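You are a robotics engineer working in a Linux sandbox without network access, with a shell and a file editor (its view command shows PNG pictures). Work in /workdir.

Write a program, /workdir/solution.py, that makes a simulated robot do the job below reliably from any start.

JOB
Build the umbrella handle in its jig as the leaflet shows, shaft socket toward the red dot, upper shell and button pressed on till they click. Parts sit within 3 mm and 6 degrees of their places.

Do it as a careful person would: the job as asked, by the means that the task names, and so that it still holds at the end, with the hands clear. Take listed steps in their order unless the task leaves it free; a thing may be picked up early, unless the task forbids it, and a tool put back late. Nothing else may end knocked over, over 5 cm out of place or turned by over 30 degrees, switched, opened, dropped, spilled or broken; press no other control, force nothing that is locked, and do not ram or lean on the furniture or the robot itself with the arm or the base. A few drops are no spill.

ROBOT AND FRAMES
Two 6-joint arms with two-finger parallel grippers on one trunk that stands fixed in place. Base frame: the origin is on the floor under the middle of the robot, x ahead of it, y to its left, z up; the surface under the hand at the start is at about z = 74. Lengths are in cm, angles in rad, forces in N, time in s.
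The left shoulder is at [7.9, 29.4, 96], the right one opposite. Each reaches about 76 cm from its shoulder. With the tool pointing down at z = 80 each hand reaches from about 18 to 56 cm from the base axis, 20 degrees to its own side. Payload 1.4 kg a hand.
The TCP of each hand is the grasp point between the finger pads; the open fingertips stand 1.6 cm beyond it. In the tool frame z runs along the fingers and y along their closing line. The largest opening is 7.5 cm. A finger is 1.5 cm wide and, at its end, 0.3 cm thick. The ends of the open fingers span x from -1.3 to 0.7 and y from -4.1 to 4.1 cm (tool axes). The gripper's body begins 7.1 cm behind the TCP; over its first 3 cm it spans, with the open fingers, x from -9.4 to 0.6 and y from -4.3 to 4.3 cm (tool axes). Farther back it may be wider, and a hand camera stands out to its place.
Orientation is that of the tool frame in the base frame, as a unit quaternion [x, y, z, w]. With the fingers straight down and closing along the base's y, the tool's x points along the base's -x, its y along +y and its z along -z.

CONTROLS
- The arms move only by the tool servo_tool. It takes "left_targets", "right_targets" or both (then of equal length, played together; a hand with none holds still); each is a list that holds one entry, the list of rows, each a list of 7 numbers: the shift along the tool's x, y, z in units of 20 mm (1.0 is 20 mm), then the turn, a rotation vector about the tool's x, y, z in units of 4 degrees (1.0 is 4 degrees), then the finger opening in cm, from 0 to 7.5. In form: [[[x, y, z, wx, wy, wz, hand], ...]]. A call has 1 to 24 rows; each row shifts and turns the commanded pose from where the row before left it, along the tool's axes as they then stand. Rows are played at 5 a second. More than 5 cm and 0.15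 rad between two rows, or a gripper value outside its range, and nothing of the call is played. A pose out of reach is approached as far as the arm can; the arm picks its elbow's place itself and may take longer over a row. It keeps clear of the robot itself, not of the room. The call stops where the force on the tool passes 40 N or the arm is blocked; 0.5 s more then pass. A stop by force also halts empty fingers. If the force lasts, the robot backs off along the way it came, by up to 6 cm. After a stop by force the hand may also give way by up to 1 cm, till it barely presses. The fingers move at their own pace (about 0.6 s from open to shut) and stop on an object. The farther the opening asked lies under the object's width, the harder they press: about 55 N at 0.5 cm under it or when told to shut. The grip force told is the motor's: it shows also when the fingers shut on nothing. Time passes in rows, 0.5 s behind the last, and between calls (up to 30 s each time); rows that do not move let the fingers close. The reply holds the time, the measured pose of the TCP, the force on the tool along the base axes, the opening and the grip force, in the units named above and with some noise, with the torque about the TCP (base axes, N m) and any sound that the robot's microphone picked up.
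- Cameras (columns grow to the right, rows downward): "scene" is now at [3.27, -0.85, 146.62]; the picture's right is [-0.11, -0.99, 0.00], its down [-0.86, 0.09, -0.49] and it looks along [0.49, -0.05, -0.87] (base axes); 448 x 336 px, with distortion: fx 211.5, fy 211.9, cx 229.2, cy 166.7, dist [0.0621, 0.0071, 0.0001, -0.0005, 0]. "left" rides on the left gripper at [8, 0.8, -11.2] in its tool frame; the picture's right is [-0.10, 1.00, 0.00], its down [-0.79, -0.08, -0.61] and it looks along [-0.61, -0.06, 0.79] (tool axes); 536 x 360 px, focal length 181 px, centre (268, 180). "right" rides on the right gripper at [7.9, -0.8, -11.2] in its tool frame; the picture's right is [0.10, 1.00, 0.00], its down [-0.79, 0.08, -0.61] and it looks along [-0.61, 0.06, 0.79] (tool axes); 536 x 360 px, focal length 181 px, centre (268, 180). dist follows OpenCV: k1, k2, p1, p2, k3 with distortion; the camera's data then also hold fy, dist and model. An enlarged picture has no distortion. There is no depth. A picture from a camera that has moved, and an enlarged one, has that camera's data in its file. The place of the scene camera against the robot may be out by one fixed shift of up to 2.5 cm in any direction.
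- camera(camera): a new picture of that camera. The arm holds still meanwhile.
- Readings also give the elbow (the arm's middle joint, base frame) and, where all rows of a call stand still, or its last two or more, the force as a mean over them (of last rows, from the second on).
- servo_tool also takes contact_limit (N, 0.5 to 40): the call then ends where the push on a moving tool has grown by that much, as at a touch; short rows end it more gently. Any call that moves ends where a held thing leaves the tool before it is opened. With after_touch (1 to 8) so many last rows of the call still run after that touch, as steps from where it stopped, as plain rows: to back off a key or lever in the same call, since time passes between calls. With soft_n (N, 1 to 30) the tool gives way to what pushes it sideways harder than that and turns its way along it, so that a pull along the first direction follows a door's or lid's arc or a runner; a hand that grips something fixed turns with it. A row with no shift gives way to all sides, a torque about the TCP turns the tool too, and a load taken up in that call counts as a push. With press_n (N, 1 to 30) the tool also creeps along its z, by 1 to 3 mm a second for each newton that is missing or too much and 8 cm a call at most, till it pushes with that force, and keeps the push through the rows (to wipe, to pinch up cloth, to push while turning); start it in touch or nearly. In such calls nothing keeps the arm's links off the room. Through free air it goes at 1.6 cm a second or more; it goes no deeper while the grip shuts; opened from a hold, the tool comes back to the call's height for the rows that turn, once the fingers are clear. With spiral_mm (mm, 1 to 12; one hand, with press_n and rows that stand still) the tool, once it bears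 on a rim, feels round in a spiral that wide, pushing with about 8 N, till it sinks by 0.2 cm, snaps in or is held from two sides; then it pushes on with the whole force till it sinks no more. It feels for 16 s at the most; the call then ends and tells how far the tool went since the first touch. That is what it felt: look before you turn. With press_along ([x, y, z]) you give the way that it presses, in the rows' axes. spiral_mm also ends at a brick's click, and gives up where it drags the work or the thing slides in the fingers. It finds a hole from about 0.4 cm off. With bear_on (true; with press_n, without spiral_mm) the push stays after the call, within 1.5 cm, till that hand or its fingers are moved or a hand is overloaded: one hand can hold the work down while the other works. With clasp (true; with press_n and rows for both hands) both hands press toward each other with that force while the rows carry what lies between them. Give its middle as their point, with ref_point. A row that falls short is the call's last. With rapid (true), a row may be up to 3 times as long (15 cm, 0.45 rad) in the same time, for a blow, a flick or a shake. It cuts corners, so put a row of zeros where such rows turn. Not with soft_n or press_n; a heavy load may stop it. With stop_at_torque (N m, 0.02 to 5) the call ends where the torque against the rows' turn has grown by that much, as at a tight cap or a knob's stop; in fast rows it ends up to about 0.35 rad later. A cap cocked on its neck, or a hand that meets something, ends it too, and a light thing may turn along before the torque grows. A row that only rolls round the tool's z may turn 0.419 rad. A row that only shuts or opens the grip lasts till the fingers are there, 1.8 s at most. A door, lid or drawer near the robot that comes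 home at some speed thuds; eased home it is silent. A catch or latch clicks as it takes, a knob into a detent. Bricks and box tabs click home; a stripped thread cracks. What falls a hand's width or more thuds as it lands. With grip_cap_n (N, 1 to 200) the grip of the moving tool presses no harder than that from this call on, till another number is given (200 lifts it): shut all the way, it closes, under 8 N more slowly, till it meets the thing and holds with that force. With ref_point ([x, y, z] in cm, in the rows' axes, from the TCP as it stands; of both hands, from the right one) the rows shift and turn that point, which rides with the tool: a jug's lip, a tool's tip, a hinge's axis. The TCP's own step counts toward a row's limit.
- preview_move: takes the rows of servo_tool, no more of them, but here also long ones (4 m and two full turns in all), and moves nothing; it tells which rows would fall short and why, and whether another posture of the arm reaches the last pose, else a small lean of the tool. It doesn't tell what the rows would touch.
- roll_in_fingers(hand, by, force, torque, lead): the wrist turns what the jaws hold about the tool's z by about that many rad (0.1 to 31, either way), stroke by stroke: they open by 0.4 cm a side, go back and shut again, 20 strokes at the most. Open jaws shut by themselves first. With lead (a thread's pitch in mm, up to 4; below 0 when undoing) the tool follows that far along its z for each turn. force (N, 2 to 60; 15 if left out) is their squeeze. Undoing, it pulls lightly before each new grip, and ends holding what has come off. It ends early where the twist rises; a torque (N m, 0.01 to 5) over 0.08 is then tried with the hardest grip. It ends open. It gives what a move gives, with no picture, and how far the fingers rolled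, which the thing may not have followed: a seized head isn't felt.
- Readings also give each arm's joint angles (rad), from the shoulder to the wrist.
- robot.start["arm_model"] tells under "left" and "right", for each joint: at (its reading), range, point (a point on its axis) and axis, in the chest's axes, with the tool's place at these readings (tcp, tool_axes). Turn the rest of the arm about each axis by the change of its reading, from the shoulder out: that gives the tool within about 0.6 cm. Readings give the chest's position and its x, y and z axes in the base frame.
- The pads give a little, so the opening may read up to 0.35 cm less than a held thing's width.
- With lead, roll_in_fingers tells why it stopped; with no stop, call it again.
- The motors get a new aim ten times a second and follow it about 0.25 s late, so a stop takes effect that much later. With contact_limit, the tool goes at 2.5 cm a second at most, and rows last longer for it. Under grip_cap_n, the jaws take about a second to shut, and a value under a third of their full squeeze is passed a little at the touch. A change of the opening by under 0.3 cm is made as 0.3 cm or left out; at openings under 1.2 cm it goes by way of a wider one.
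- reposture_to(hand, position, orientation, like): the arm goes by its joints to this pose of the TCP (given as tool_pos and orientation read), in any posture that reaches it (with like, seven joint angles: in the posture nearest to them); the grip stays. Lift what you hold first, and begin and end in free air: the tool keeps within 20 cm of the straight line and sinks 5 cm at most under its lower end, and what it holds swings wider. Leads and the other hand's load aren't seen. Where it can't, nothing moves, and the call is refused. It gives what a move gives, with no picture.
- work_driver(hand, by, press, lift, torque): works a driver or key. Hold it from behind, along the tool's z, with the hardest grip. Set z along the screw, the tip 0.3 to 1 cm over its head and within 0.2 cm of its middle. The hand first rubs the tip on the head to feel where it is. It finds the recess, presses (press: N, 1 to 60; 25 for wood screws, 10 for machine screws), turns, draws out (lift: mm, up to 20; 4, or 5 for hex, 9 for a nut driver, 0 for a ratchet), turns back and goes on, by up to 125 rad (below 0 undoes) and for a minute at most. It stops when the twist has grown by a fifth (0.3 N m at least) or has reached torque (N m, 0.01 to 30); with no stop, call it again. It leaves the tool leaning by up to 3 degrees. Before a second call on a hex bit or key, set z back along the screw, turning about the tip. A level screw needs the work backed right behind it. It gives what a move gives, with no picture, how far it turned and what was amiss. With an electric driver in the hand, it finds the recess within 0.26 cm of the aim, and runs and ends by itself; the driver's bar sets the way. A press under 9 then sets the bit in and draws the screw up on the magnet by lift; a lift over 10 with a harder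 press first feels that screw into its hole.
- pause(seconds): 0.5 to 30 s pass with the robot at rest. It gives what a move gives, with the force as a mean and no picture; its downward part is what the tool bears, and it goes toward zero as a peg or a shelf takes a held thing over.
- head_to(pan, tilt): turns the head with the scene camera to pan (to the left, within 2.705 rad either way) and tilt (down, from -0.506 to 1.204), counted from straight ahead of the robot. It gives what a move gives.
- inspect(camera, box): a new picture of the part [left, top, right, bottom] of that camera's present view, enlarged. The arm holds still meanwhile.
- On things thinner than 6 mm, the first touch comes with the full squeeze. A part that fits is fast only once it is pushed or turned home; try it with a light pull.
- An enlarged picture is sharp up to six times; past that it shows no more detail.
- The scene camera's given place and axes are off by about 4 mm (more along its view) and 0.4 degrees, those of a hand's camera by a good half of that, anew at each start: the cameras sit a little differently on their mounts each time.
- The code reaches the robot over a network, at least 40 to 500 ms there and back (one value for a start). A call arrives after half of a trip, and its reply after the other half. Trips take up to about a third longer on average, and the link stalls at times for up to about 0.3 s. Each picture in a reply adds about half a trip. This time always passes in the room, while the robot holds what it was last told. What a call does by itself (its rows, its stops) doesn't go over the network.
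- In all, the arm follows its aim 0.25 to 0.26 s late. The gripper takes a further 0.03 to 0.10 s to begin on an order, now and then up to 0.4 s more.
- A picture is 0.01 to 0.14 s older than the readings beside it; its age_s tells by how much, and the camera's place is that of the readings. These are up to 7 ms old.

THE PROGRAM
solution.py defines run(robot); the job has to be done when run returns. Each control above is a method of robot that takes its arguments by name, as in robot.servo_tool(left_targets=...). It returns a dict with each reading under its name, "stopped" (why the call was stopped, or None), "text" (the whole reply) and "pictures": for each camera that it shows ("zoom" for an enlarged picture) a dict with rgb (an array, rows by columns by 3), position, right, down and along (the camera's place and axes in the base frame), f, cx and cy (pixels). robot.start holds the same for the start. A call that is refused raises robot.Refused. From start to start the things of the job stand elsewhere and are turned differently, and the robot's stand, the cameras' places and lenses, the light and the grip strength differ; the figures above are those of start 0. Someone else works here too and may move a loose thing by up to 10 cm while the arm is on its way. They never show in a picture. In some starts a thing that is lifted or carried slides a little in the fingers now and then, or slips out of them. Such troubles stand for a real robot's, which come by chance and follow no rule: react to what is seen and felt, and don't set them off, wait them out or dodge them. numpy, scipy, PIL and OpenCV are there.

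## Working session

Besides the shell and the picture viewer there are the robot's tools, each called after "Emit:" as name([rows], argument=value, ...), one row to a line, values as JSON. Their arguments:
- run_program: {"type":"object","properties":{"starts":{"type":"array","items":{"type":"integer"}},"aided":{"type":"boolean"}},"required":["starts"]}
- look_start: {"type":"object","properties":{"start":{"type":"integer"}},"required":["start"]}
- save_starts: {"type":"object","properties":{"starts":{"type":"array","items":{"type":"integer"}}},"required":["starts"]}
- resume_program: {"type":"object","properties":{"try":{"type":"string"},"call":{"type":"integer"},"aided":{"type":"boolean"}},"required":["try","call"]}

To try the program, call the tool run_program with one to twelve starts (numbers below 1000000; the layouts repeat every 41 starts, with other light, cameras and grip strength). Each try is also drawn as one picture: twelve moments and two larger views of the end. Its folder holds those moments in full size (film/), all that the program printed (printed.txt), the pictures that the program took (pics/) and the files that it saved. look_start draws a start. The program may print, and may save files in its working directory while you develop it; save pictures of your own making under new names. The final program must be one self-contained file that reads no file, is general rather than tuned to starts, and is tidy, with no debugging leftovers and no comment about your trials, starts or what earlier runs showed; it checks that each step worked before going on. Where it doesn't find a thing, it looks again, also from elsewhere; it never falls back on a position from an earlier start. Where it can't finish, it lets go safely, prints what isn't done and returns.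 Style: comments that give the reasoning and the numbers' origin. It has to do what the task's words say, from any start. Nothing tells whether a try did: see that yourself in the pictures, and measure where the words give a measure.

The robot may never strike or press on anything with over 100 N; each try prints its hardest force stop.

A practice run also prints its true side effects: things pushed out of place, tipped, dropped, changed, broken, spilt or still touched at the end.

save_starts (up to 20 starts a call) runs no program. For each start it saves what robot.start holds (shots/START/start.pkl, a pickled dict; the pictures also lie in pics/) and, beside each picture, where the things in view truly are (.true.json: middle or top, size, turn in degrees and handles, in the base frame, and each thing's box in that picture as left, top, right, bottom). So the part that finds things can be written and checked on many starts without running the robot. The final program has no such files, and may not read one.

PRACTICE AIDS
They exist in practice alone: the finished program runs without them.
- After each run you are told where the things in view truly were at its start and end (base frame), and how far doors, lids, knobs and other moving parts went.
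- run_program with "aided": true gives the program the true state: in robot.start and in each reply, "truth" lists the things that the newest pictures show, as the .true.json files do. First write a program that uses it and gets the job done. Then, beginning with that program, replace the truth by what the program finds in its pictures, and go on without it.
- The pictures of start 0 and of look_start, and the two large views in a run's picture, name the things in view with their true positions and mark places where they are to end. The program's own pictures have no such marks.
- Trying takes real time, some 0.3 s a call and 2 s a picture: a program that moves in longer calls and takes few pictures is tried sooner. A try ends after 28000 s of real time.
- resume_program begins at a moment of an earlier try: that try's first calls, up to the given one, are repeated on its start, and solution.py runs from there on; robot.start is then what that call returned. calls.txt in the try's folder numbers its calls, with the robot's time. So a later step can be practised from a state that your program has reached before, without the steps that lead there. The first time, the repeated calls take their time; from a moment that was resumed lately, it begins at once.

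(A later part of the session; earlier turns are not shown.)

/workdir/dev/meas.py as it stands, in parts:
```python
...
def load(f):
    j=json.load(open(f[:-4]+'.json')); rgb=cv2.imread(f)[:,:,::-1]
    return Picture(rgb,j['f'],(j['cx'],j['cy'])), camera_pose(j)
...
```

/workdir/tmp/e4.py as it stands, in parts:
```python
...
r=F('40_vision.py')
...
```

Emit:
run_program(starts=[388,329,333,337,341,345,349,354,360,365])

```text
start 388: the program ran to its end; ended at 983 s after 569 calls; force stops 0; side effects: none; picture: runs/056_start388/film.png
truly, at the start (base frame, cm): blue lower shell middle [51.9, 20.8, 75.2], turned 0.0 degrees; cream shaft socket middle [41.3, 23.0, 75.0], turned -30.0 degrees; steel spring middle [36.2, -8.8, 74.4], turned -20.0 degrees; white catch middle [49.6, -8.0, 74.5], turned 104.0 degrees; yellow lock block middle [34.9, 14.5, 74.8], turned 50.0 degrees; black strap eye middle [43.5, -6.0, 74.5], turned 40.0 degrees; blue upper shell middle [54.7, -16.1, 75.0], turned 74.0 degrees; red button middle [47.1, 13.5, 74.6], turned -89.0 degrees; blue parts box middle [38.0, -31.0, 76.0], turned -86.0 degrees; yellow parts box middle [48.0, -31.0, 76.0], turned -93.0 degrees; green parts box middle [58.0, -31.0, 76.0], turned -88.0 degrees
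truly, at the end (base frame, cm): blue lower shell middle [54.0, 6.5, 76.2], turned -90.0 degrees; cream shaft socket middle [54.0, 2.7, 76.4], turned -90.0 degrees; steel spring middle [54.0, 6.8, 75.8], turned -15.0 degrees; white catch middle [54.0, 6.2, 76.8], turned -88.0 degrees; yellow lock block middle [54.1, 8.9, 76.2], turned 90.0 degrees; black strap eye middle [54.0, 11.5, 75.9], turned -90.0 degrees; blue upper shell middle [54.0, 6.5, 77.4], turned -90.0 degrees; red button middle [54.0, 6.8, 78.6], turned -56.0 degrees; small brown carton left bottom flap middle [39.0, -51.5, 74.9], turned to 0.0 degrees (shut 90.0, open 0.0); small brown carton front bottom flap middle [38.6, -55.0, 74.2], turned to 0.0 degrees (shut 90.0, open 0.0); blue parts box middle [38.0, -31.0, 76.0], turned -86.0 degrees; small brown carton back bottom flap middle [38.6, -72.0, 75.2], turned to 0.0 degrees (shut 90.0, open 0.0); small brown carton left wall middle [48.0, -51.5, 74.9], turned to 2.0 degrees (shut 90.0, open 0.0); small brown carton middle [48.0, -55.0, 74.2], turned -90.0 degrees
truly, parts that move: small brown carton left bottom flap turns from 90 (shut) to 0 (open) degrees: 0 at the start, 0 to 0 on the way, 0 at the end; small brown carton front bottom flap turns from 90 (shut) to 0 (open) degrees: 0 at the start, 0 to 0 on the way, 0 at the end; small brown carton left wall turns from 90 (shut) to 0 (open) degrees: 2 at the start, 2 to 2 on the way, 2 at the end; small brown carton back bottom flap turns from 90 (shut) to 0 (open) degrees: 0 at the start, 0 to 0 on the way, 0 at the end; small brown carton left top flap turns from 90 (shut) to 0 (open) degrees: 0 at the start, 0 to 0 on the way, 0 at the end; small brown carton front top flap turns from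 90 (shut) to 0 (open) degrees: 0 at the start, 0 to 0 on the way, 0 at the end
lower shell: the lower shell is not where it was
The handle is built.

start 329: the program ran to its end; ended at 1036 s after 641 calls; force stops 0; side effects: none; picture: runs/056_start329/film.png
truly, at the start (base frame, cm): blue lower shell middle [39.1, -4.7, 75.2], turned 174.0 degrees; cream shaft socket middle [38.0, 8.9, 75.0], turned 22.0 degrees; white catch middle [44.3, -17.9, 74.5], turned 17.0 degrees; yellow lock block middle [52.4, -12.6, 74.8], turned -56.0 degrees; black strap eye middle [31.4, 6.6, 74.5], turned 139.0 degrees; blue upper shell middle [54.1, -21.6, 75.0], turned 130.0 degrees; red button middle [66.2, -19.0, 74.6], turned 34.0 degrees; blue parts box middle [66.5, -33.9, 76.0], turned -41.0 degrees; leaflet middle [66.4, 12.4, 87.3], turned -43.0 degrees; yellow parts box middle [73.5, -26.9, 76.0], turned -48.0 degrees
truly, at the end (base frame, cm): blue lower shell middle [51.2, 3.9, 76.2], turned -45.0 degrees; cream shaft socket middle [53.8, 1.3, 76.4], turned -45.0 degrees; white catch middle [51.4, 3.8, 76.8], turned -43.0 degrees; black strap eye middle [47.7, 7.4, 75.9], turned -45.0 degrees; blue upper shell middle [51.2, 3.9, 77.4], turned -45.0 degrees; red button middle [51.0, 4.1, 78.6], turned 39.0 degrees
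truly, parts that move: light switch rocker turns from -7 (shut) to 7 (open) degrees: 7 at the start, 7 to 7 on the way, 7 at the end; small brown carton left bottom flap turns from 90 (shut) to 0 (open) degrees: 0 at the start, 0 to 0 on the way, 0 at the end; small brown carton front bottom flap turns from 90 (shut) to 0 (open) degrees: 0 at the start, 0 to 0 on the way, 0 at the end; small brown carton left wall turns from 90 (shut) to 0 (open) degrees: 2 at the start, 2 to 2 on the way, 2 at the end
The handle is built.

start 333: the program ran to its end; ended at 994 s after 545 calls; force stops 0; side effects: none; picture: runs/056_start333/film.png
truly, at the start (base frame, cm): blue lower shell middle [27.2, 8.5, 75.2], turned 47.0 degrees; cream shaft socket middle [42.8, 22.5, 75.0], turned 38.0 degrees; white catch middle [37.3, -6.2, 74.5], turned -54.0 degrees; black strap eye middle [38.2, 2.3, 74.5], turned -40.0 degrees; blue upper shell middle [51.4, -7.7, 75.0], turned 103.0 degrees; red button middle [29.0, 18.2, 74.6], turned 170.0 degrees; leaflet middle [67.7, 20.1, 87.3], turned -44.0 degrees; blue parts box middle [62.9, -30.4, 76.0], turned -41.0 degrees; yellow parts box middle [70.0, -23.3, 76.0], turned -48.0 degrees
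truly, at the end (base frame, cm): blue lower shell middle [47.7, 7.4, 76.2], turned -45.0 degrees; cream shaft socket middle [50.4, 4.8, 76.4], turned -45.0 degrees; white catch middle [47.8, 7.3, 76.8], turned -44.0 degrees; black strap eye middle [44.2, 10.9, 75.9], turned -45.0 degrees; blue upper shell middle [47.7, 7.4, 77.4], turned -45.0 degrees; red button middle [47.4, 7.6, 78.6], turned -142.0 degrees; light switch rocker middle [52.0, 52.0, 124.3], turned to 7.0 degrees (shut -7.0, open 7.0)
truly, parts that move: light switch rocker turns from -7 (shut) to 7 (open) degrees: 7 at the start, 7 to 7 on the way, 7 at the end; small brown carton left bottom flap turns from 90 (shut) to 0 (open) degrees: 0 at the start, 0 to 0 on the way, 0 at the end; small brown carton front bottom flap turns from 90 (shut) to 0 (open) degrees: 0 at the start, 0 to 0 on the way, 0 at the end; small brown carton left wall turns from 90 (shut) to 0 (open) degrees: 2 at the start, 2 to 2 on the way, 2 at the end; small brown carton left top flap turns from 90 (shut) to 0 (open) degrees: 0 at the start, 0 to 0 on the way, 0 at the end
The handle is built.

start 337: the program ran to its end; ended at 900 s after 566 calls; force stops 0; side effects: none; picture: runs/056_start337/film.png
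truly, at the start (base frame, cm): blue lower shell middle [42.3, 16.9, 75.2], turned -101.0 degrees; cream shaft socket middle [57.7, 6.9, 75.0], turned 144.0 degrees; white catch middle [49.8, -4.5, 74.5], turned -46.0 degrees; yellow lock block middle [47.6, -16.9, 74.8], turned 169.0 degrees; black strap eye middle [33.8, -4.2, 74.5], turned -94.0 degrees; blue upper shell middle [63.2, -12.3, 75.0], turned 109.0 degrees; red button middle [42.8, -2.5, 74.6], turned 105.0 degrees; leaflet middle [70.5, 15.1, 87.3], turned -43.0 degrees
truly, at the end (base frame, cm): blue lower shell middle [51.2, 3.9, 76.2], turned -45.0 degrees; cream shaft socket middle [53.9, 1.3, 76.4], turned -46.0 degrees; white catch middle [51.4, 3.7, 76.8], turned -46.0 degrees; yellow lock block middle [49.5, 5.6, 76.2], turned 135.0 degrees; black strap eye middle [47.7, 7.4, 75.9], turned -45.0 degrees; blue upper shell middle [51.2, 3.9, 77.4], turned -45.0 degrees; red button middle [51.0, 4.1, 78.6], turned 129.0 degrees
truly, parts that move: light switch rocker turns from -7 (shut) to 7 (open) degrees: 7 at the start, 7 to 7 on the way, 7 at the end; small brown carton left bottom flap turns from 90 (shut) to 0 (open) degrees: 0 at the start, 0 to 0 on the way, 0 at the end; small brown carton front bottom flap turns from 90 (shut) to 0 (open) degrees: 0 at the start, 0 to 0 on the way, 0 at the end; small brown carton left wall turns from 90 (shut) to 0 (open) degrees: 2 at the start, 2 to 2 on the way, 2 at the end; small brown carton left top flap turns from 90 (shut) to 0 (open) degrees: 0 at the start, 0 to 0 on the way, 0 at the end
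The handle is built.

start 341: the program ran to its end; ended at 1048 s after 632 calls; force stops 0; side effects: none; picture: runs/056_start341/film.png
truly, at the start (base frame, cm): blue lower shell middle [37.6, 5.6, 75.2], turned -137.0 degrees; cream shaft socket middle [41.5, -3.8, 75.0], turned -132.0 degrees; steel spring middle [30.8, 7.4, 74.4], turned 125.0 degrees; yellow lock block middle [58.6, -2.3, 74.8], turned -161.0 degrees; black strap eye middle [57.2, -12.0, 74.5], turned -149.0 degrees; blue upper shell middle [50.4, 2.7, 75.0], turned -22.0 degrees; red button middle [29.1, 19.5, 74.6], turned 120.0 degrees; leaflet middle [66.2, 25.1, 87.3], turned -52.0 degrees; blue parts box middle [62.9, -23.3, 76.0], turned -41.0 degrees; yellow parts box middle [70.0, -16.3, 76.0], turned -48.0 degrees
truly, at the end (base frame, cm): blue lower shell middle [47.7, 14.5, 76.2], turned -45.0 degrees; cream shaft socket middle [50.4, 11.8, 76.4], turned -46.0 degrees; steel spring middle [47.5, 14.6, 75.8], turned 168.0 degrees; black strap eye middle [44.2, 18.0, 75.9], turned -47.0 degrees; blue upper shell middle [47.7, 14.5, 77.4], turned -45.0 degrees; red button middle [47.5, 14.7, 78.6], turned 167.0 degrees; light switch rocker middle [52.0, 59.1, 124.3], turned to 7.0 degrees (shut -7.0, open 7.0)
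truly, parts that move: light switch rocker turns from -7 (shut) to 7 (open) degrees: 7 at the start, 7 to 7 on the way, 7 at the end; small brown carton left bottom flap turns from 90 (shut) to 0 (open) degrees: 0 at the start, 0 to 0 on the way, 0 at the end; small brown carton front bottom flap turns from 90 (shut) to 0 (open) degrees: 0 at the start, 0 to 0 on the way, 0 at the end; small brown carton left wall turns from 90 (shut) to 0 (open) degrees: 2 at the start, 2 to 2 on the way, 2 at the end; small brown carton left top flap turns from 90 (shut) to 0 (open) degrees: 0 at the start, 0 to 0 on the way, 0 at the end
spring: no way to press on the spring
spring: the spring is not where it was
The handle is built.

start 345: the program ran to its end; ended at 1635 s after 931 calls; force stops 0; side effects: none; picture: runs/056_start345/film.png
truly, at the start (base frame, cm): blue lower shell middle [35.3, 20.6, 75.2], turned -28.0 degrees; cream shaft socket middle [55.7, 9.9, 75.0], turned 129.0 degrees; white catch middle [55.0, 0.3, 74.5], turned -105.0 degrees; yellow lock block middle [70.1, 4.8, 74.8], turned -153.0 degrees; black strap eye middle [39.3, 8.3, 74.5], turned -171.0 degrees; blue upper shell middle [28.8, 12.5, 75.0], turned 106.0 degrees; red button middle [46.5, 3.8, 74.6], turned 113.0 degrees; leaflet middle [62.4, 34.2, 87.3], turned -43.0 degrees; blue parts box middle [62.9, -16.3, 76.0], turned -41.0 degrees
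truly, at the end (base frame, cm): blue lower shell middle [47.8, 21.6, 76.2], turned -45.0 degrees; cream shaft socket middle [50.4, 18.8, 76.4], turned -46.0 degrees; white catch middle [47.9, 21.4, 76.8], turned -45.0 degrees; black strap eye middle [44.2, 25.1, 75.9], turned -45.0 degrees; blue upper shell middle [47.8, 21.6, 77.4], turned -46.0 degrees; red button middle [47.6, 21.8, 78.6], turned -57.0 degrees
truly, parts that move: small brown carton left bottom flap turns from 90 (shut) to 0 (open) degrees: 0 at the start, 0 to 0 on the way, 0 at the end; small brown carton front bottom flap turns from 90 (shut) to 0 (open) degrees: 0 at the start, 0 to 0 on the way, 0 at the end; small brown carton left wall turns from 90 (shut) to 0 (open) degrees: 2 at the start, 2 to 2 on the way, 2 at the end; small brown carton left top flap turns from 90 (shut) to 0 (open) degrees: 0 at the start, 0 to 0 on the way, 0 at the end
strap eye: the strap eye is not where it was
button: the button does not go in
The handle is built.

start 349: the program ran to its end; ended at 810 s after 550 calls; force stops 0; side effects: none; picture: runs/056_start349/film.png
truly, at the start (base frame, cm): blue lower shell middle [54.8, -2.4, 75.2], turned -18.0 degrees; cream shaft socket middle [37.7, -3.4, 75.0], turned -130.0 degrees; steel spring middle [28.6, 15.2, 74.4], turned -59.0 degrees; white catch middle [59.7, 2.7, 74.5], turned 48.0 degrees; yellow lock block middle [30.1, 23.3, 74.8], turned -32.0 degrees; black strap eye middle [55.2, 9.5, 74.5], turned -131.0 degrees; blue upper shell middle [37.7, 4.4, 75.0], turned -138.0 degrees; red button middle [24.9, 12.4, 74.6], turned -48.0 degrees; leaflet middle [63.5, 21.7, 87.3], turned -41.0 degrees
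truly, at the end (base frame, cm): blue lower shell middle [44.2, 11.0, 76.2], turned -45.0 degrees; cream shaft socket middle [46.8, 8.4, 76.4], turned -46.0 degrees; white catch middle [44.4, 10.9, 76.8], turned -45.0 degrees; yellow lock block middle [42.4, 12.8, 76.2], turned -45.0 degrees; black strap eye middle [40.7, 14.5, 75.9], turned -46.0 degrees; blue upper shell middle [44.2, 11.0, 77.4], turned -45.0 degrees; red button middle [44.0, 11.2, 78.6], turned -29.0 degrees
truly, parts that move: small brown carton left bottom flap turns from 90 (shut) to 0 (open) degrees: 0 at the start, 0 to 0 on the way, 0 at the end; small brown carton front bottom flap turns from 90 (shut) to 0 (open) degrees: 0 at the start, 0 to 0 on the way, 0 at the end; small brown carton left wall turns from 90 (shut) to 0 (open) degrees: 2 at the start, 2 to 2 on the way, 2 at the end
The handle is built.

start 354: the program ran to its end; ended at 1187 s after 629 calls; force stops 0; side effects: none; picture: runs/056_start354/film.png
truly, at the start (base frame, cm): blue lower shell middle [37.4, 9.9, 75.2], turned 141.0 degrees; cream shaft socket middle [47.6, -3.9, 75.0], turned -45.0 degrees; white catch middle [52.3, -16.6, 74.5], turned -42.0 degrees; black strap eye middle [28.1, 7.5, 74.5], turned -162.0 degrees; blue upper shell middle [58.2, 0.0, 75.0], turned 54.0 degrees; red button middle [52.4, -10.5, 74.6], turned 51.0 degrees; leaflet middle [67.1, 24.7, 87.3], turned -40.0 degrees
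truly, at the end (base frame, cm): blue lower shell middle [47.7, 14.5, 76.2], turned -45.0 degrees; cream shaft socket middle [50.4, 11.8, 76.4], turned -45.0 degrees; white catch middle [47.9, 14.4, 76.8], turned -46.0 degrees; black strap eye middle [44.2, 18.0, 75.9], turned -45.0 degrees; blue upper shell middle [47.7, 14.5, 77.4], turned -45.0 degrees; red button middle [47.5, 14.7, 78.6], turned 55.0 degrees
truly, parts that move: small brown carton left bottom flap turns from 90 (shut) to 0 (open) degrees: 0 at the start, 0 to 0 on the way, 0 at the end; small brown carton front bottom flap turns from 90 (shut) to 0 (open) degrees: 0 at the start, 0 to 0 on the way, 0 at the end; small brown carton left wall turns from 90 (shut) to 0 (open) degrees: 2 at the start, 2 to 2 on the way, 2 at the end; small brown carton left top flap turns from 90 (shut) to 0 (open) degrees: 0 at the start, 0 to 0 on the way, 0 at the end; small brown carton front top flap turns from 90 (shut) to 0 (open) degrees: 0 at the start, 0 to 0 on the way, 0 at the end
strap eye: the strap eye is not where it was
upper shell: the right arm was stopped: stopped in row 12 (right hand): the held thing left the tool; the commanded pose is now the measured one
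The handle is built.

start 360: the program ran to its end; ended at 949 s after 560 calls; force stops 0; side effects: none; picture: runs/056_start360/film.png
truly, at the start (base frame, cm): blue lower shell middle [39.8, 28.2, 75.2], turned -123.0 degrees; cream shaft socket middle [53.4, 16.1, 75.0], turned -36.0 degrees; white catch middle [40.8, -8.2, 74.5], turned -79.0 degrees; yellow lock block middle [54.8, -16.6, 74.8], turned 53.0 degrees; black strap eye middle [37.7, 11.7, 74.5], turned 53.0 degrees; blue upper shell middle [68.3, -7.5, 75.0], turned -63.0 degrees; red button middle [56.0, -1.3, 74.6], turned 27.0 degrees; blue parts box middle [66.5, -26.9, 76.0], turned -41.0 degrees; leaflet middle [69.0, 24.9, 87.3], turned -46.0 degrees
truly, at the end (base frame, cm): blue lower shell middle [51.2, 11.0, 76.2], turned -45.0 degrees; cream shaft socket middle [53.9, 8.3, 76.4], turned -45.0 degrees; white catch middle [51.4, 10.9, 76.8], turned -45.0 degrees; yellow lock block middle [49.5, 12.7, 76.2], turned 135.0 degrees; black strap eye middle [47.7, 14.5, 75.9], turned -45.0 degrees; blue upper shell middle [51.2, 11.0, 77.4], turned -45.0 degrees; red button middle [51.0, 11.2, 78.6], turned 23.0 degrees
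truly, parts that move: light switch rocker turns from -7 (shut) to 7 (open) degrees: 7 at the start, 7 to 7 on the way, 7 at the end; small brown carton left bottom flap turns from 90 (shut) to 0 (open) degrees: 0 at the start, 0 to 0 on the way, 0 at the end; small brown carton front bottom flap turns from 90 (shut) to 0 (open) degrees: 0 at the start, 0 to 0 on the way, 0 at the end; small brown carton left wall turns from 90 (shut) to 0 (open) degrees: 2 at the start, 2 to 2 on the way, 2 at the end; small brown carton left top flap turns from 90 (shut) to 0 (open) degrees: 0 at the start, 0 to 0 on the way, 0 at the end
lower shell: the lower shell is not where it was
The handle is built.

start 365: the program ran to its end; ended at 1025 s after 639 calls; force stops 0; side effects: none; picture: runs/056_start365/film.png
truly, at the start (base frame, cm): blue lower shell middle [47.4, 18.9, 75.2], turned -115.0 degrees; cream shaft socket middle [74.8, -8.4, 75.0], turned -30.0 degrees; steel spring middle [30.3, 9.2, 74.4], turned -80.0 degrees; white catch middle [43.6, 6.4, 74.5], turned -3.0 degrees; yellow lock block middle [36.2, 11.9, 74.8], turned -133.0 degrees; black strap eye middle [56.4, -17.6, 74.5], turned -125.0 degrees; blue upper shell middle [59.6, -7.8, 75.0], turned -177.0 degrees; red button middle [37.1, 16.5, 74.6], turned -136.0 degrees
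truly, at the end (base frame, cm): blue lower shell middle [58.3, 11.0, 76.2], turned -45.0 degrees; cream shaft socket middle [60.9, 8.4, 76.4], turned -45.0 degrees; white catch middle [58.5, 10.9, 76.8], turned -44.0 degrees; yellow lock block middle [56.6, 12.7, 76.2], turned 135.0 degrees; black strap eye middle [54.8, 14.5, 75.9], turned -45.0 degrees; blue upper shell middle [58.3, 11.0, 77.4], turned -45.0 degrees; red button middle [58.1, 11.2, 78.6], turned 83.0 degrees
truly, parts that move: light switch rocker turns from -7 (shut) to 7 (open) degrees: 7 at the start, 7 to 7 on the way, 7 at the end; small brown carton left bottom flap turns from 90 (shut) to 0 (open) degrees: 0 at the start, 0 to 0 on the way, 0 at the end; small brown carton front bottom flap turns from 90 (shut) to 0 (open) degrees: 0 at the start, 0 to 0 on the way, 0 at the end; small brown carton left wall turns from 90 (shut) to 0 (open) degrees: 2 at the start, 2 to 2 on the way, 2 at the end; small brown carton left top flap turns from 90 (shut) to 0 (open) degrees: 0 at the start, 0 to 0 on the way, 0 at the end
The handle is built.
```

```bash
cd /workdir; python - <<'E'
import cv2, numpy as np, glob, os, json
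ims=[]
for s in [388,329,333,337,341,345,349,354,360,365]:
    d=f'runs/056_start{s}/pics'
    P=sorted((int(os.path.basename(f).split('_')[0]),f) for f in glob.glob(d+'/*_zoom.png'))
    runs=[];cur=[]
    for n,f in P:
        z=json.load(open(f[:-4]+'.json'))['position'][2]
        if z<110 and cur and n==cur[-1][0]+1: cur.append((n,f))
        else:
            if len(cur)>=9: runs.append(cur)
            cur=[(n,f)] if z<110 else []
    n,f=runs[-1][-1]; print(s,[(r[0][0],len(r)) for r in runs])
    im=cv2.imread(f); cv2.putText(im,f'{s} #{n}',(4,22),0,0.7,(0,255,255),2); ims.append(cv2.resize(im,(536,360)))
ims+= [ims[0]*0]*2
cv2.imwrite('tmp/a.png',np.vstack([np.hstack(ims[i:i+3]) for i in range(0,12,3)]))
E
```

```text
388 [(447, 10)]
329 [(515, 10)]
333 [(418, 10)]Traceback (most recent call last):
  File "<stdin>", line 13, in <module>
IndexError: list index out of range
```

View /workdir/tmp/a.png

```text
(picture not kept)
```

```bash
cd /workdir; python - <<'E'
import cv2, numpy as np, glob, os, json
ims=[]
for s in [388,329,333,337,341,345,349,354,360,365]:
    d=f'runs/056_start{s}/pics'
    P=sorted((int(os.path.basename(f).split('_')[0]),f) for f in glob.glob(d+'/*_zoom.png'))
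    runs=[];cur=[]
    for n,f in P:
        z=json.load(open(f[:-4]+'.json'))['position'][2]
        if z<110 and cur and n==cur[-1][0]+1: cur.append((n,f))
        else:
            if len(cur)>=5: runs.append(cur)
            cur=[(n,f)] if z<110 else []
    big=[r for r in runs if len(r)>=9] or runs
    n,f=big[-1][-1]; print(s,[(r[0][0],len(r)) for r in runs])
    im=cv2.imread(f); cv2.putText(im,f'{s} #{n}',(4,22),0,0.7,(0,255,255),2); ims.append(cv2.resize(im,(536,360)))
ims+= [ims[0]*0]*2
cv2.imwrite('tmp/b.png',np.vstack([np.hstack(ims[i:i+3]) for i in range(0,12,3)]))
E
```

```text
388 [(447, 10)]
329 [(515, 10)]
333 [(418, 10)]
337 [(384, 6)]
341 [(557, 10)]
345 [(540, 10)]
349 [(458, 10)]
354 [(507, 10)]
360 [(416, 10)]
365 [(520, 10)]
```

View /workdir/tmp/b.png

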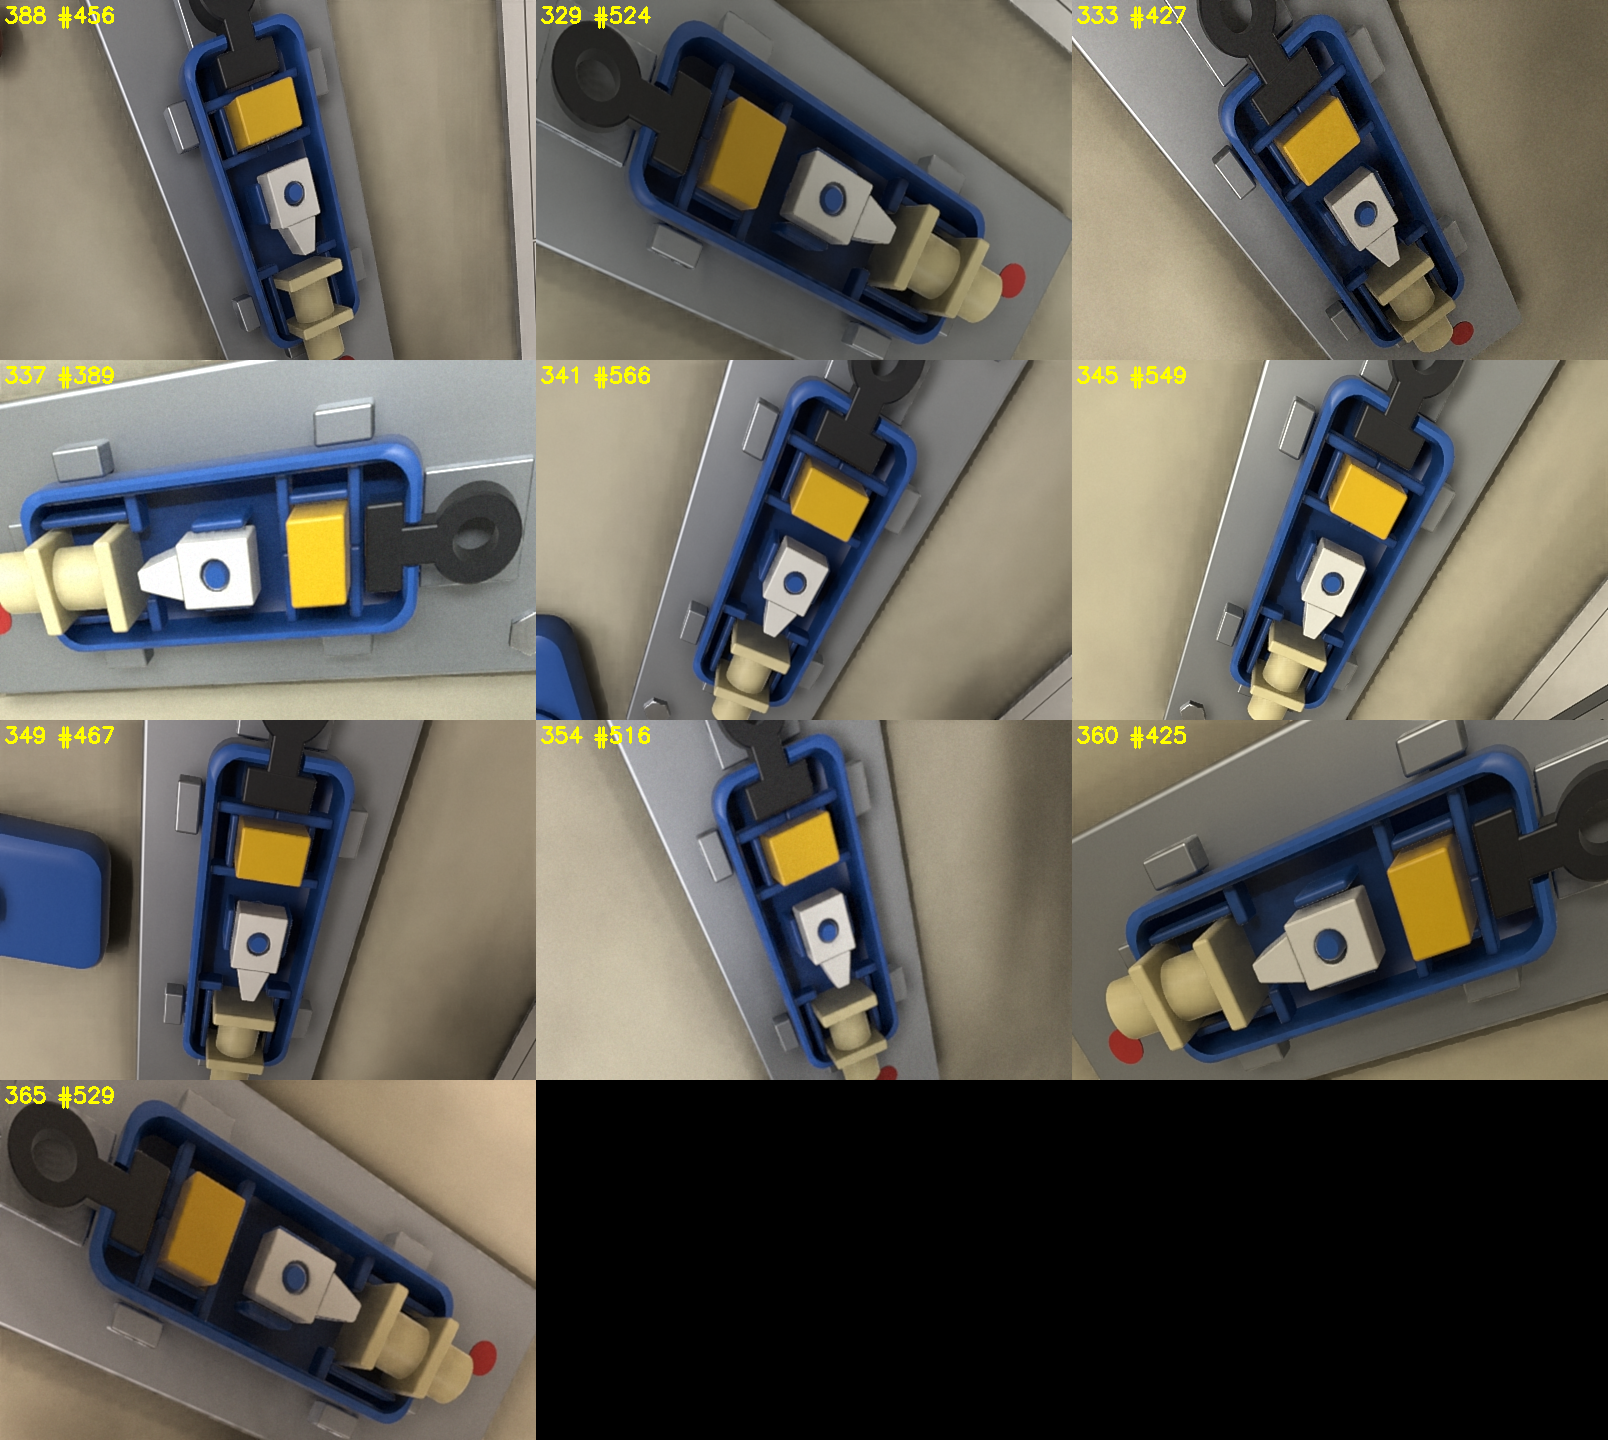

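```bash
cd /workdir; python - <<'E'
import cv2, numpy as np, glob, os, json
def sheet(s,lo,hi,step,out,cols=8):
    d=f'runs/056_start{s}/pics'
    P=sorted((int(os.path.basename(f).split('_')[0]),f) for f in glob.glob(d+'/*_zoom.png'))
    P=[p for p in P if lo<=p[0]<=hi][::step]
    ims=[]
    for n,f in P:
        z=json.load(open(f[:-4]+'.json'))['position'][2]
        im=cv2.resize(cv2.imread(f),(240,161),interpolation=cv2.INTER_AREA); cv2.putText(im,f'{n} z{z}',(2,14),0,0.45,(0,255,255),1); ims.append(im)
    while len(ims)%cols: ims.append(ims[0]*0)
    cv2.imwrite(out,np.vstack([np.hstack(ims[i:i+cols]) for i in range(0,len(ims),cols)])); print(len(P))
sheet(341,365,510,1,'tmp/a.png')
sheet(345,620,1000,2,'tmp/b.png')
E
```

```text
61
78
```

View /workdir/tmp/a.png

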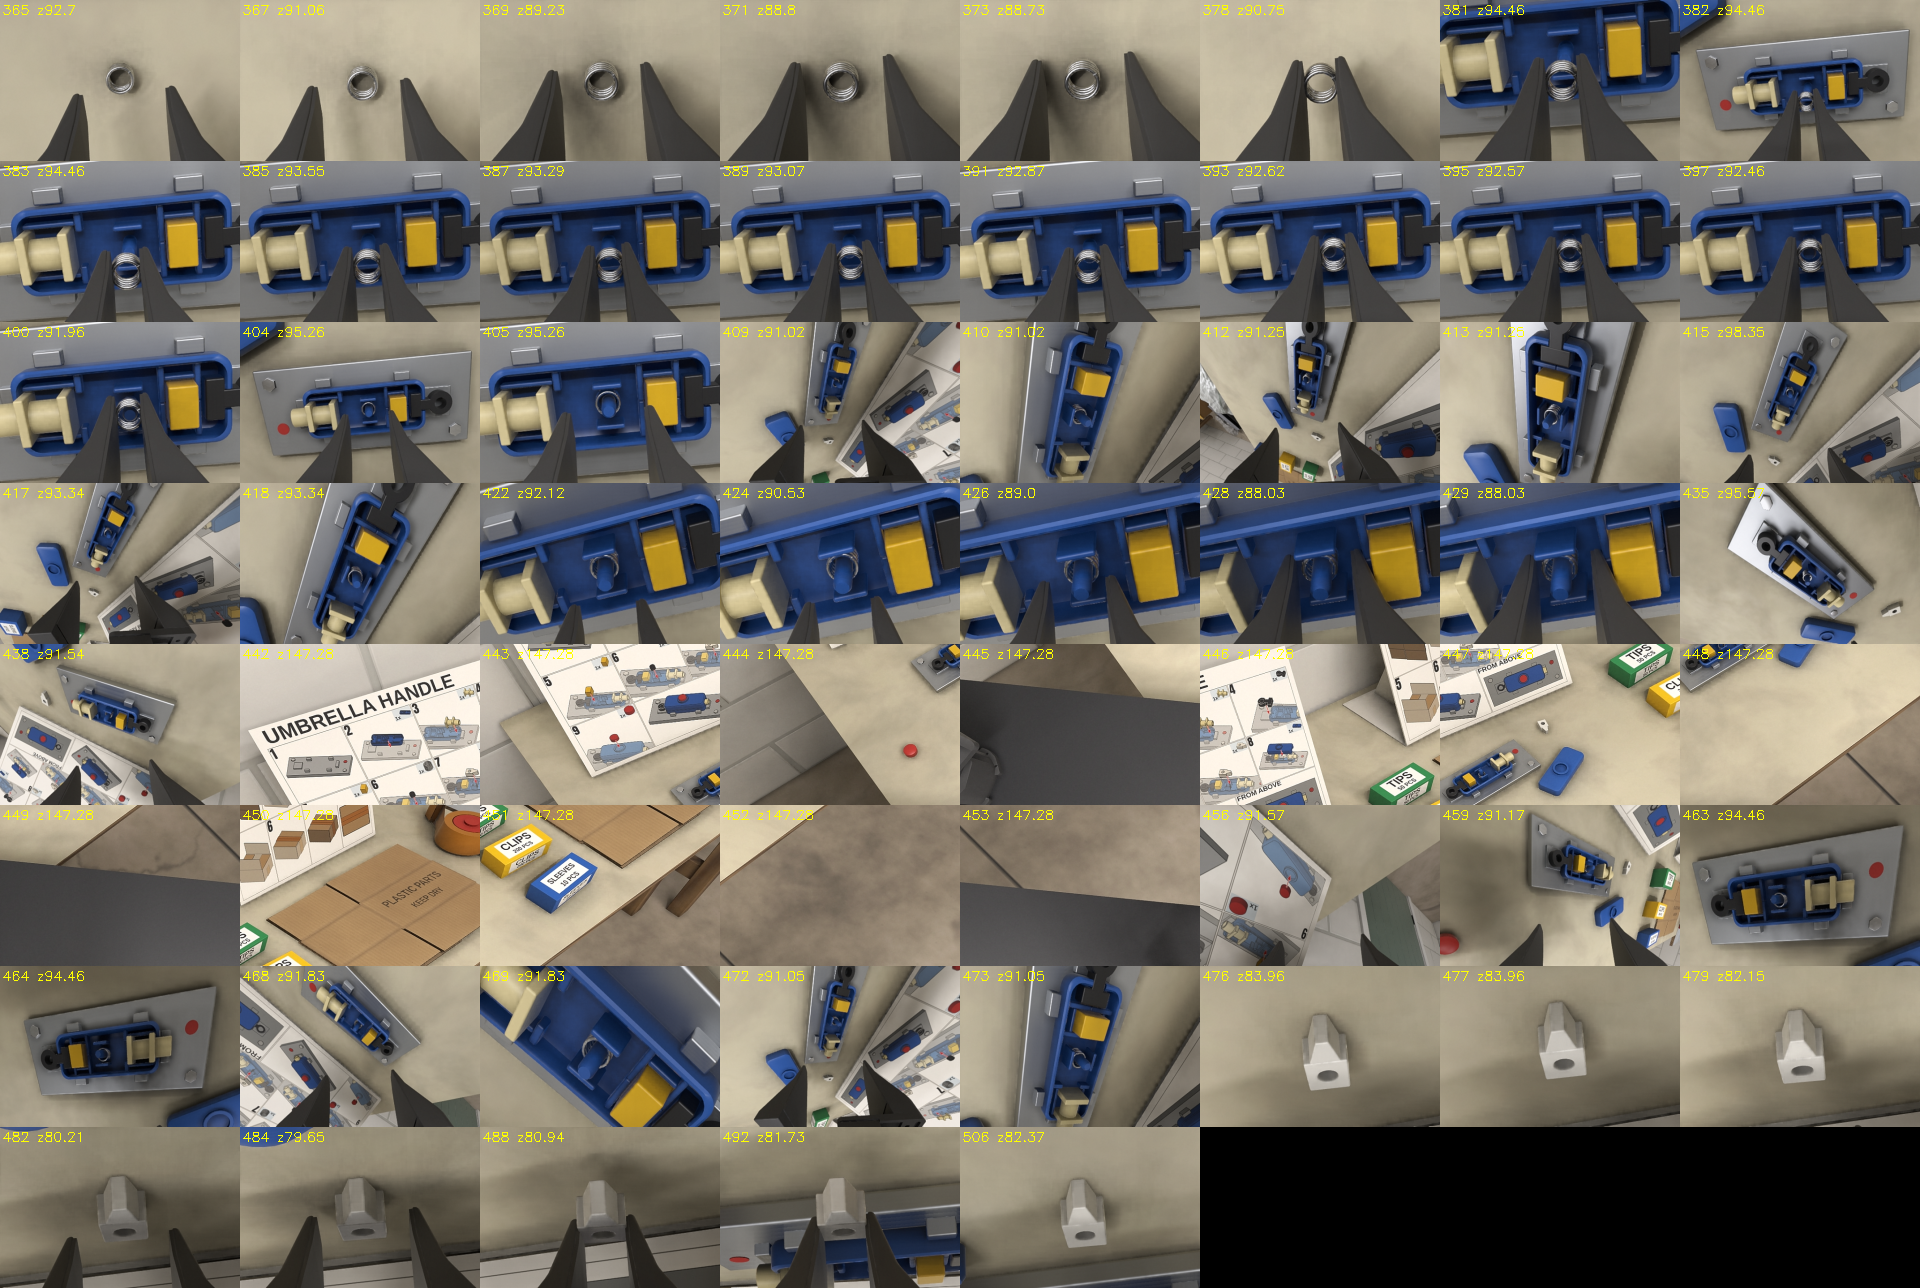

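View /workdir/tmp/b.png

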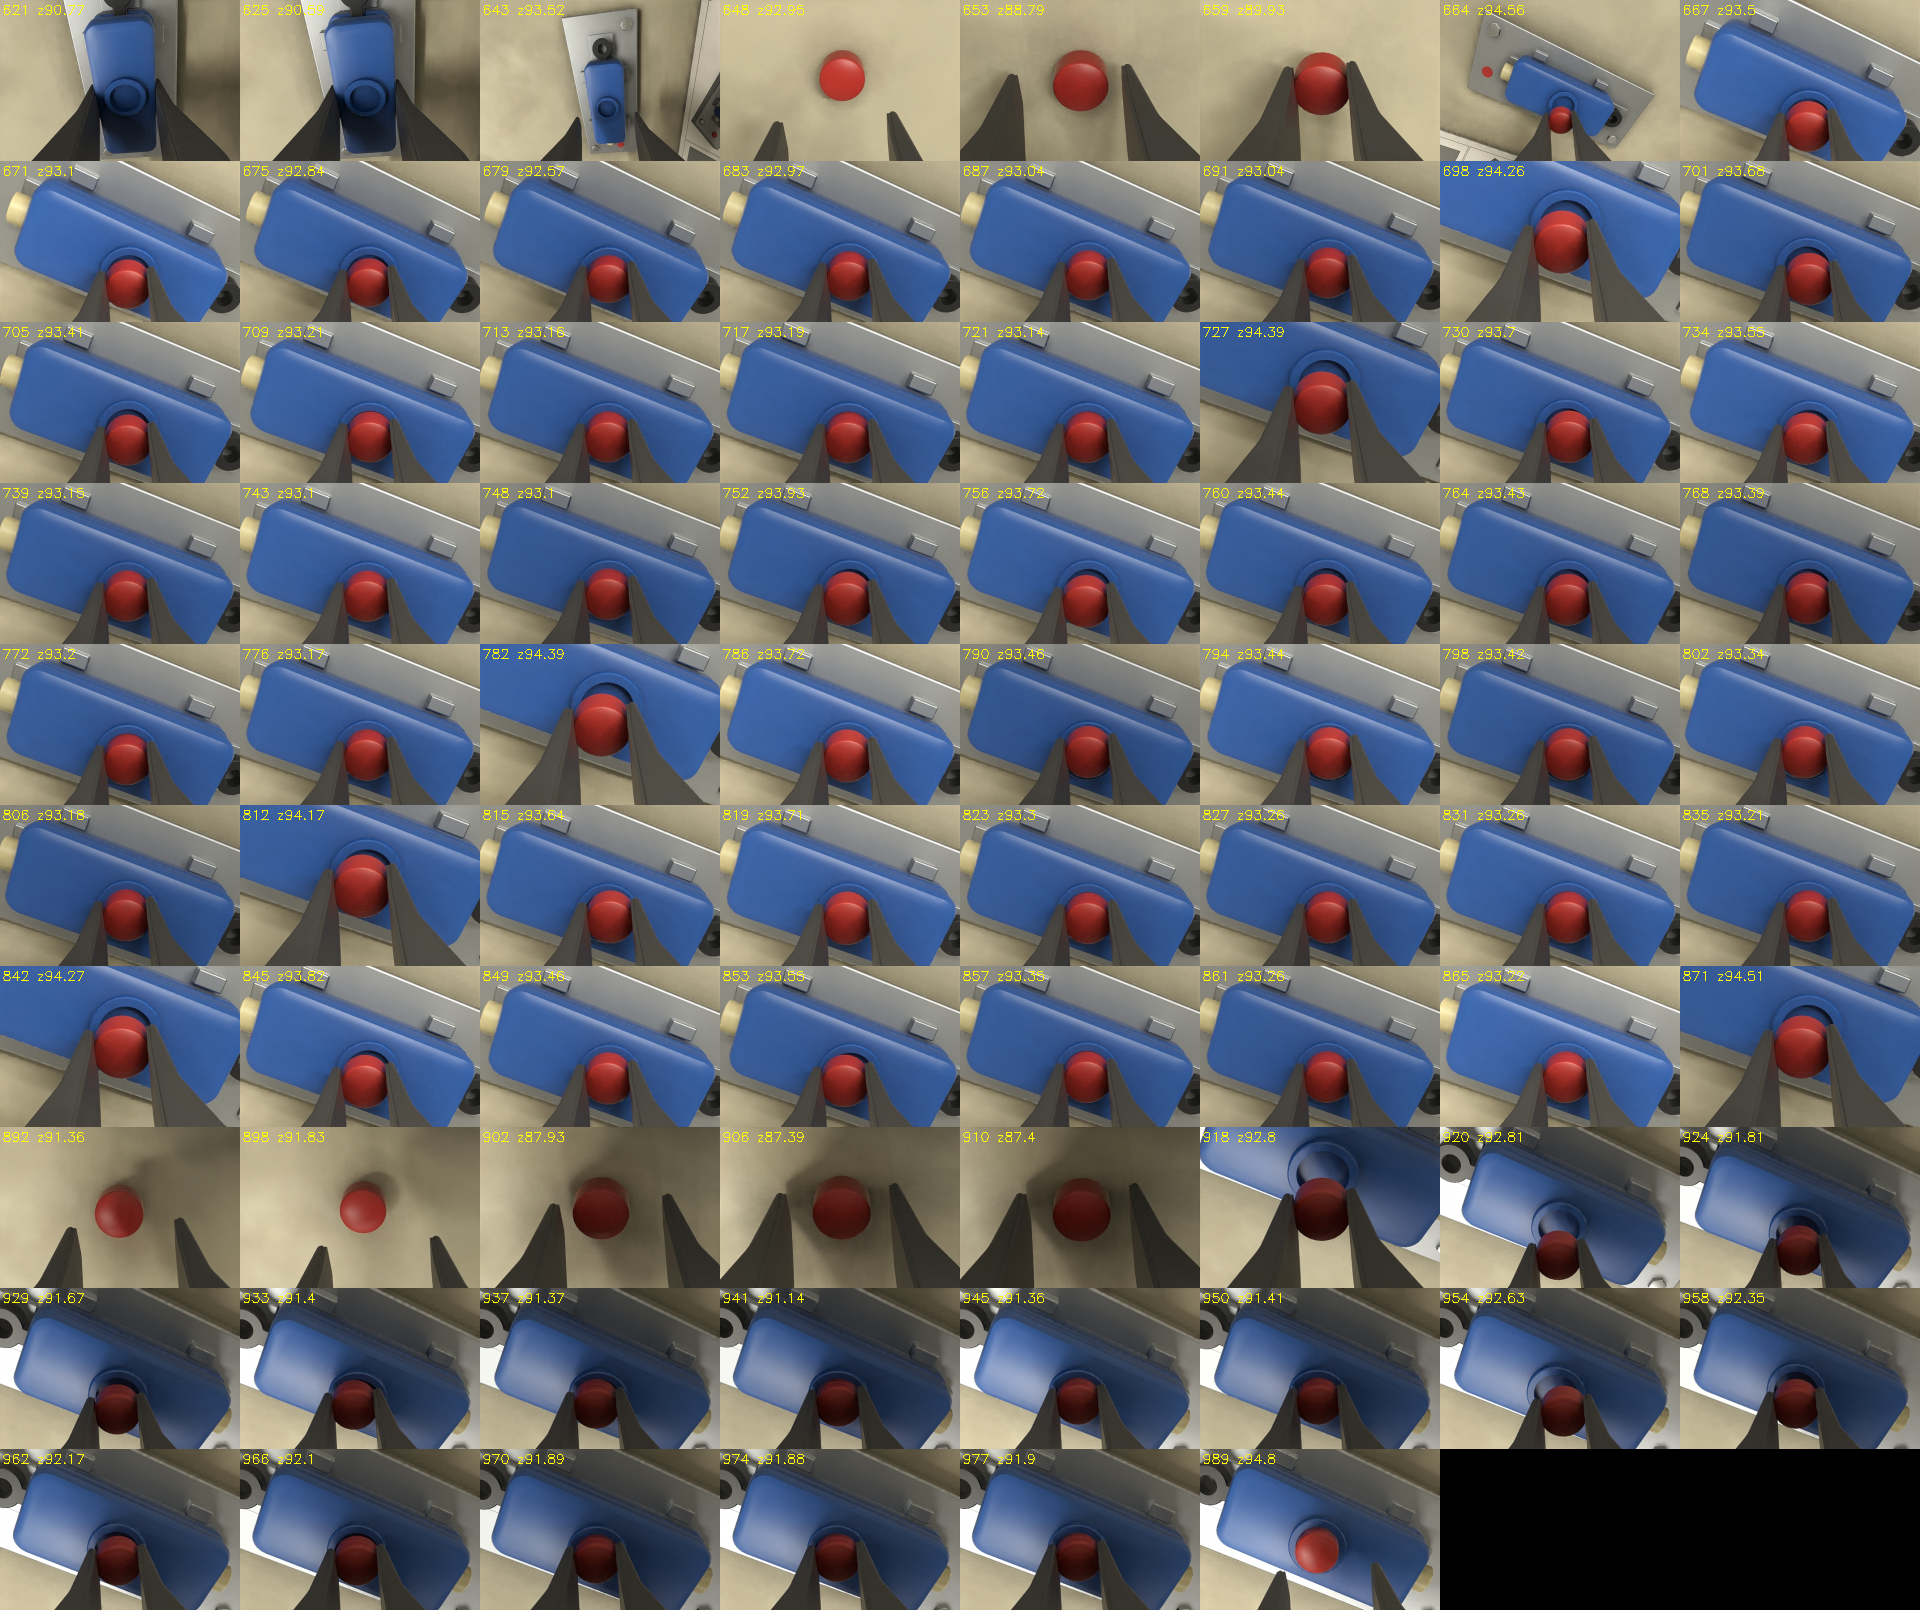

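```bash
cd /workdir; cmp solution.py dev/sol.py && cmp solution.py runs/056_start365/solution.py && echo "same file as in the last ten tries"; grep -nE "open\(|pickle|_log|truth|DEBUG|start [0-9]" solution.py; awk 'length>120' solution.py | wc -l
```

```text
same file as in the last ten tries
0
```

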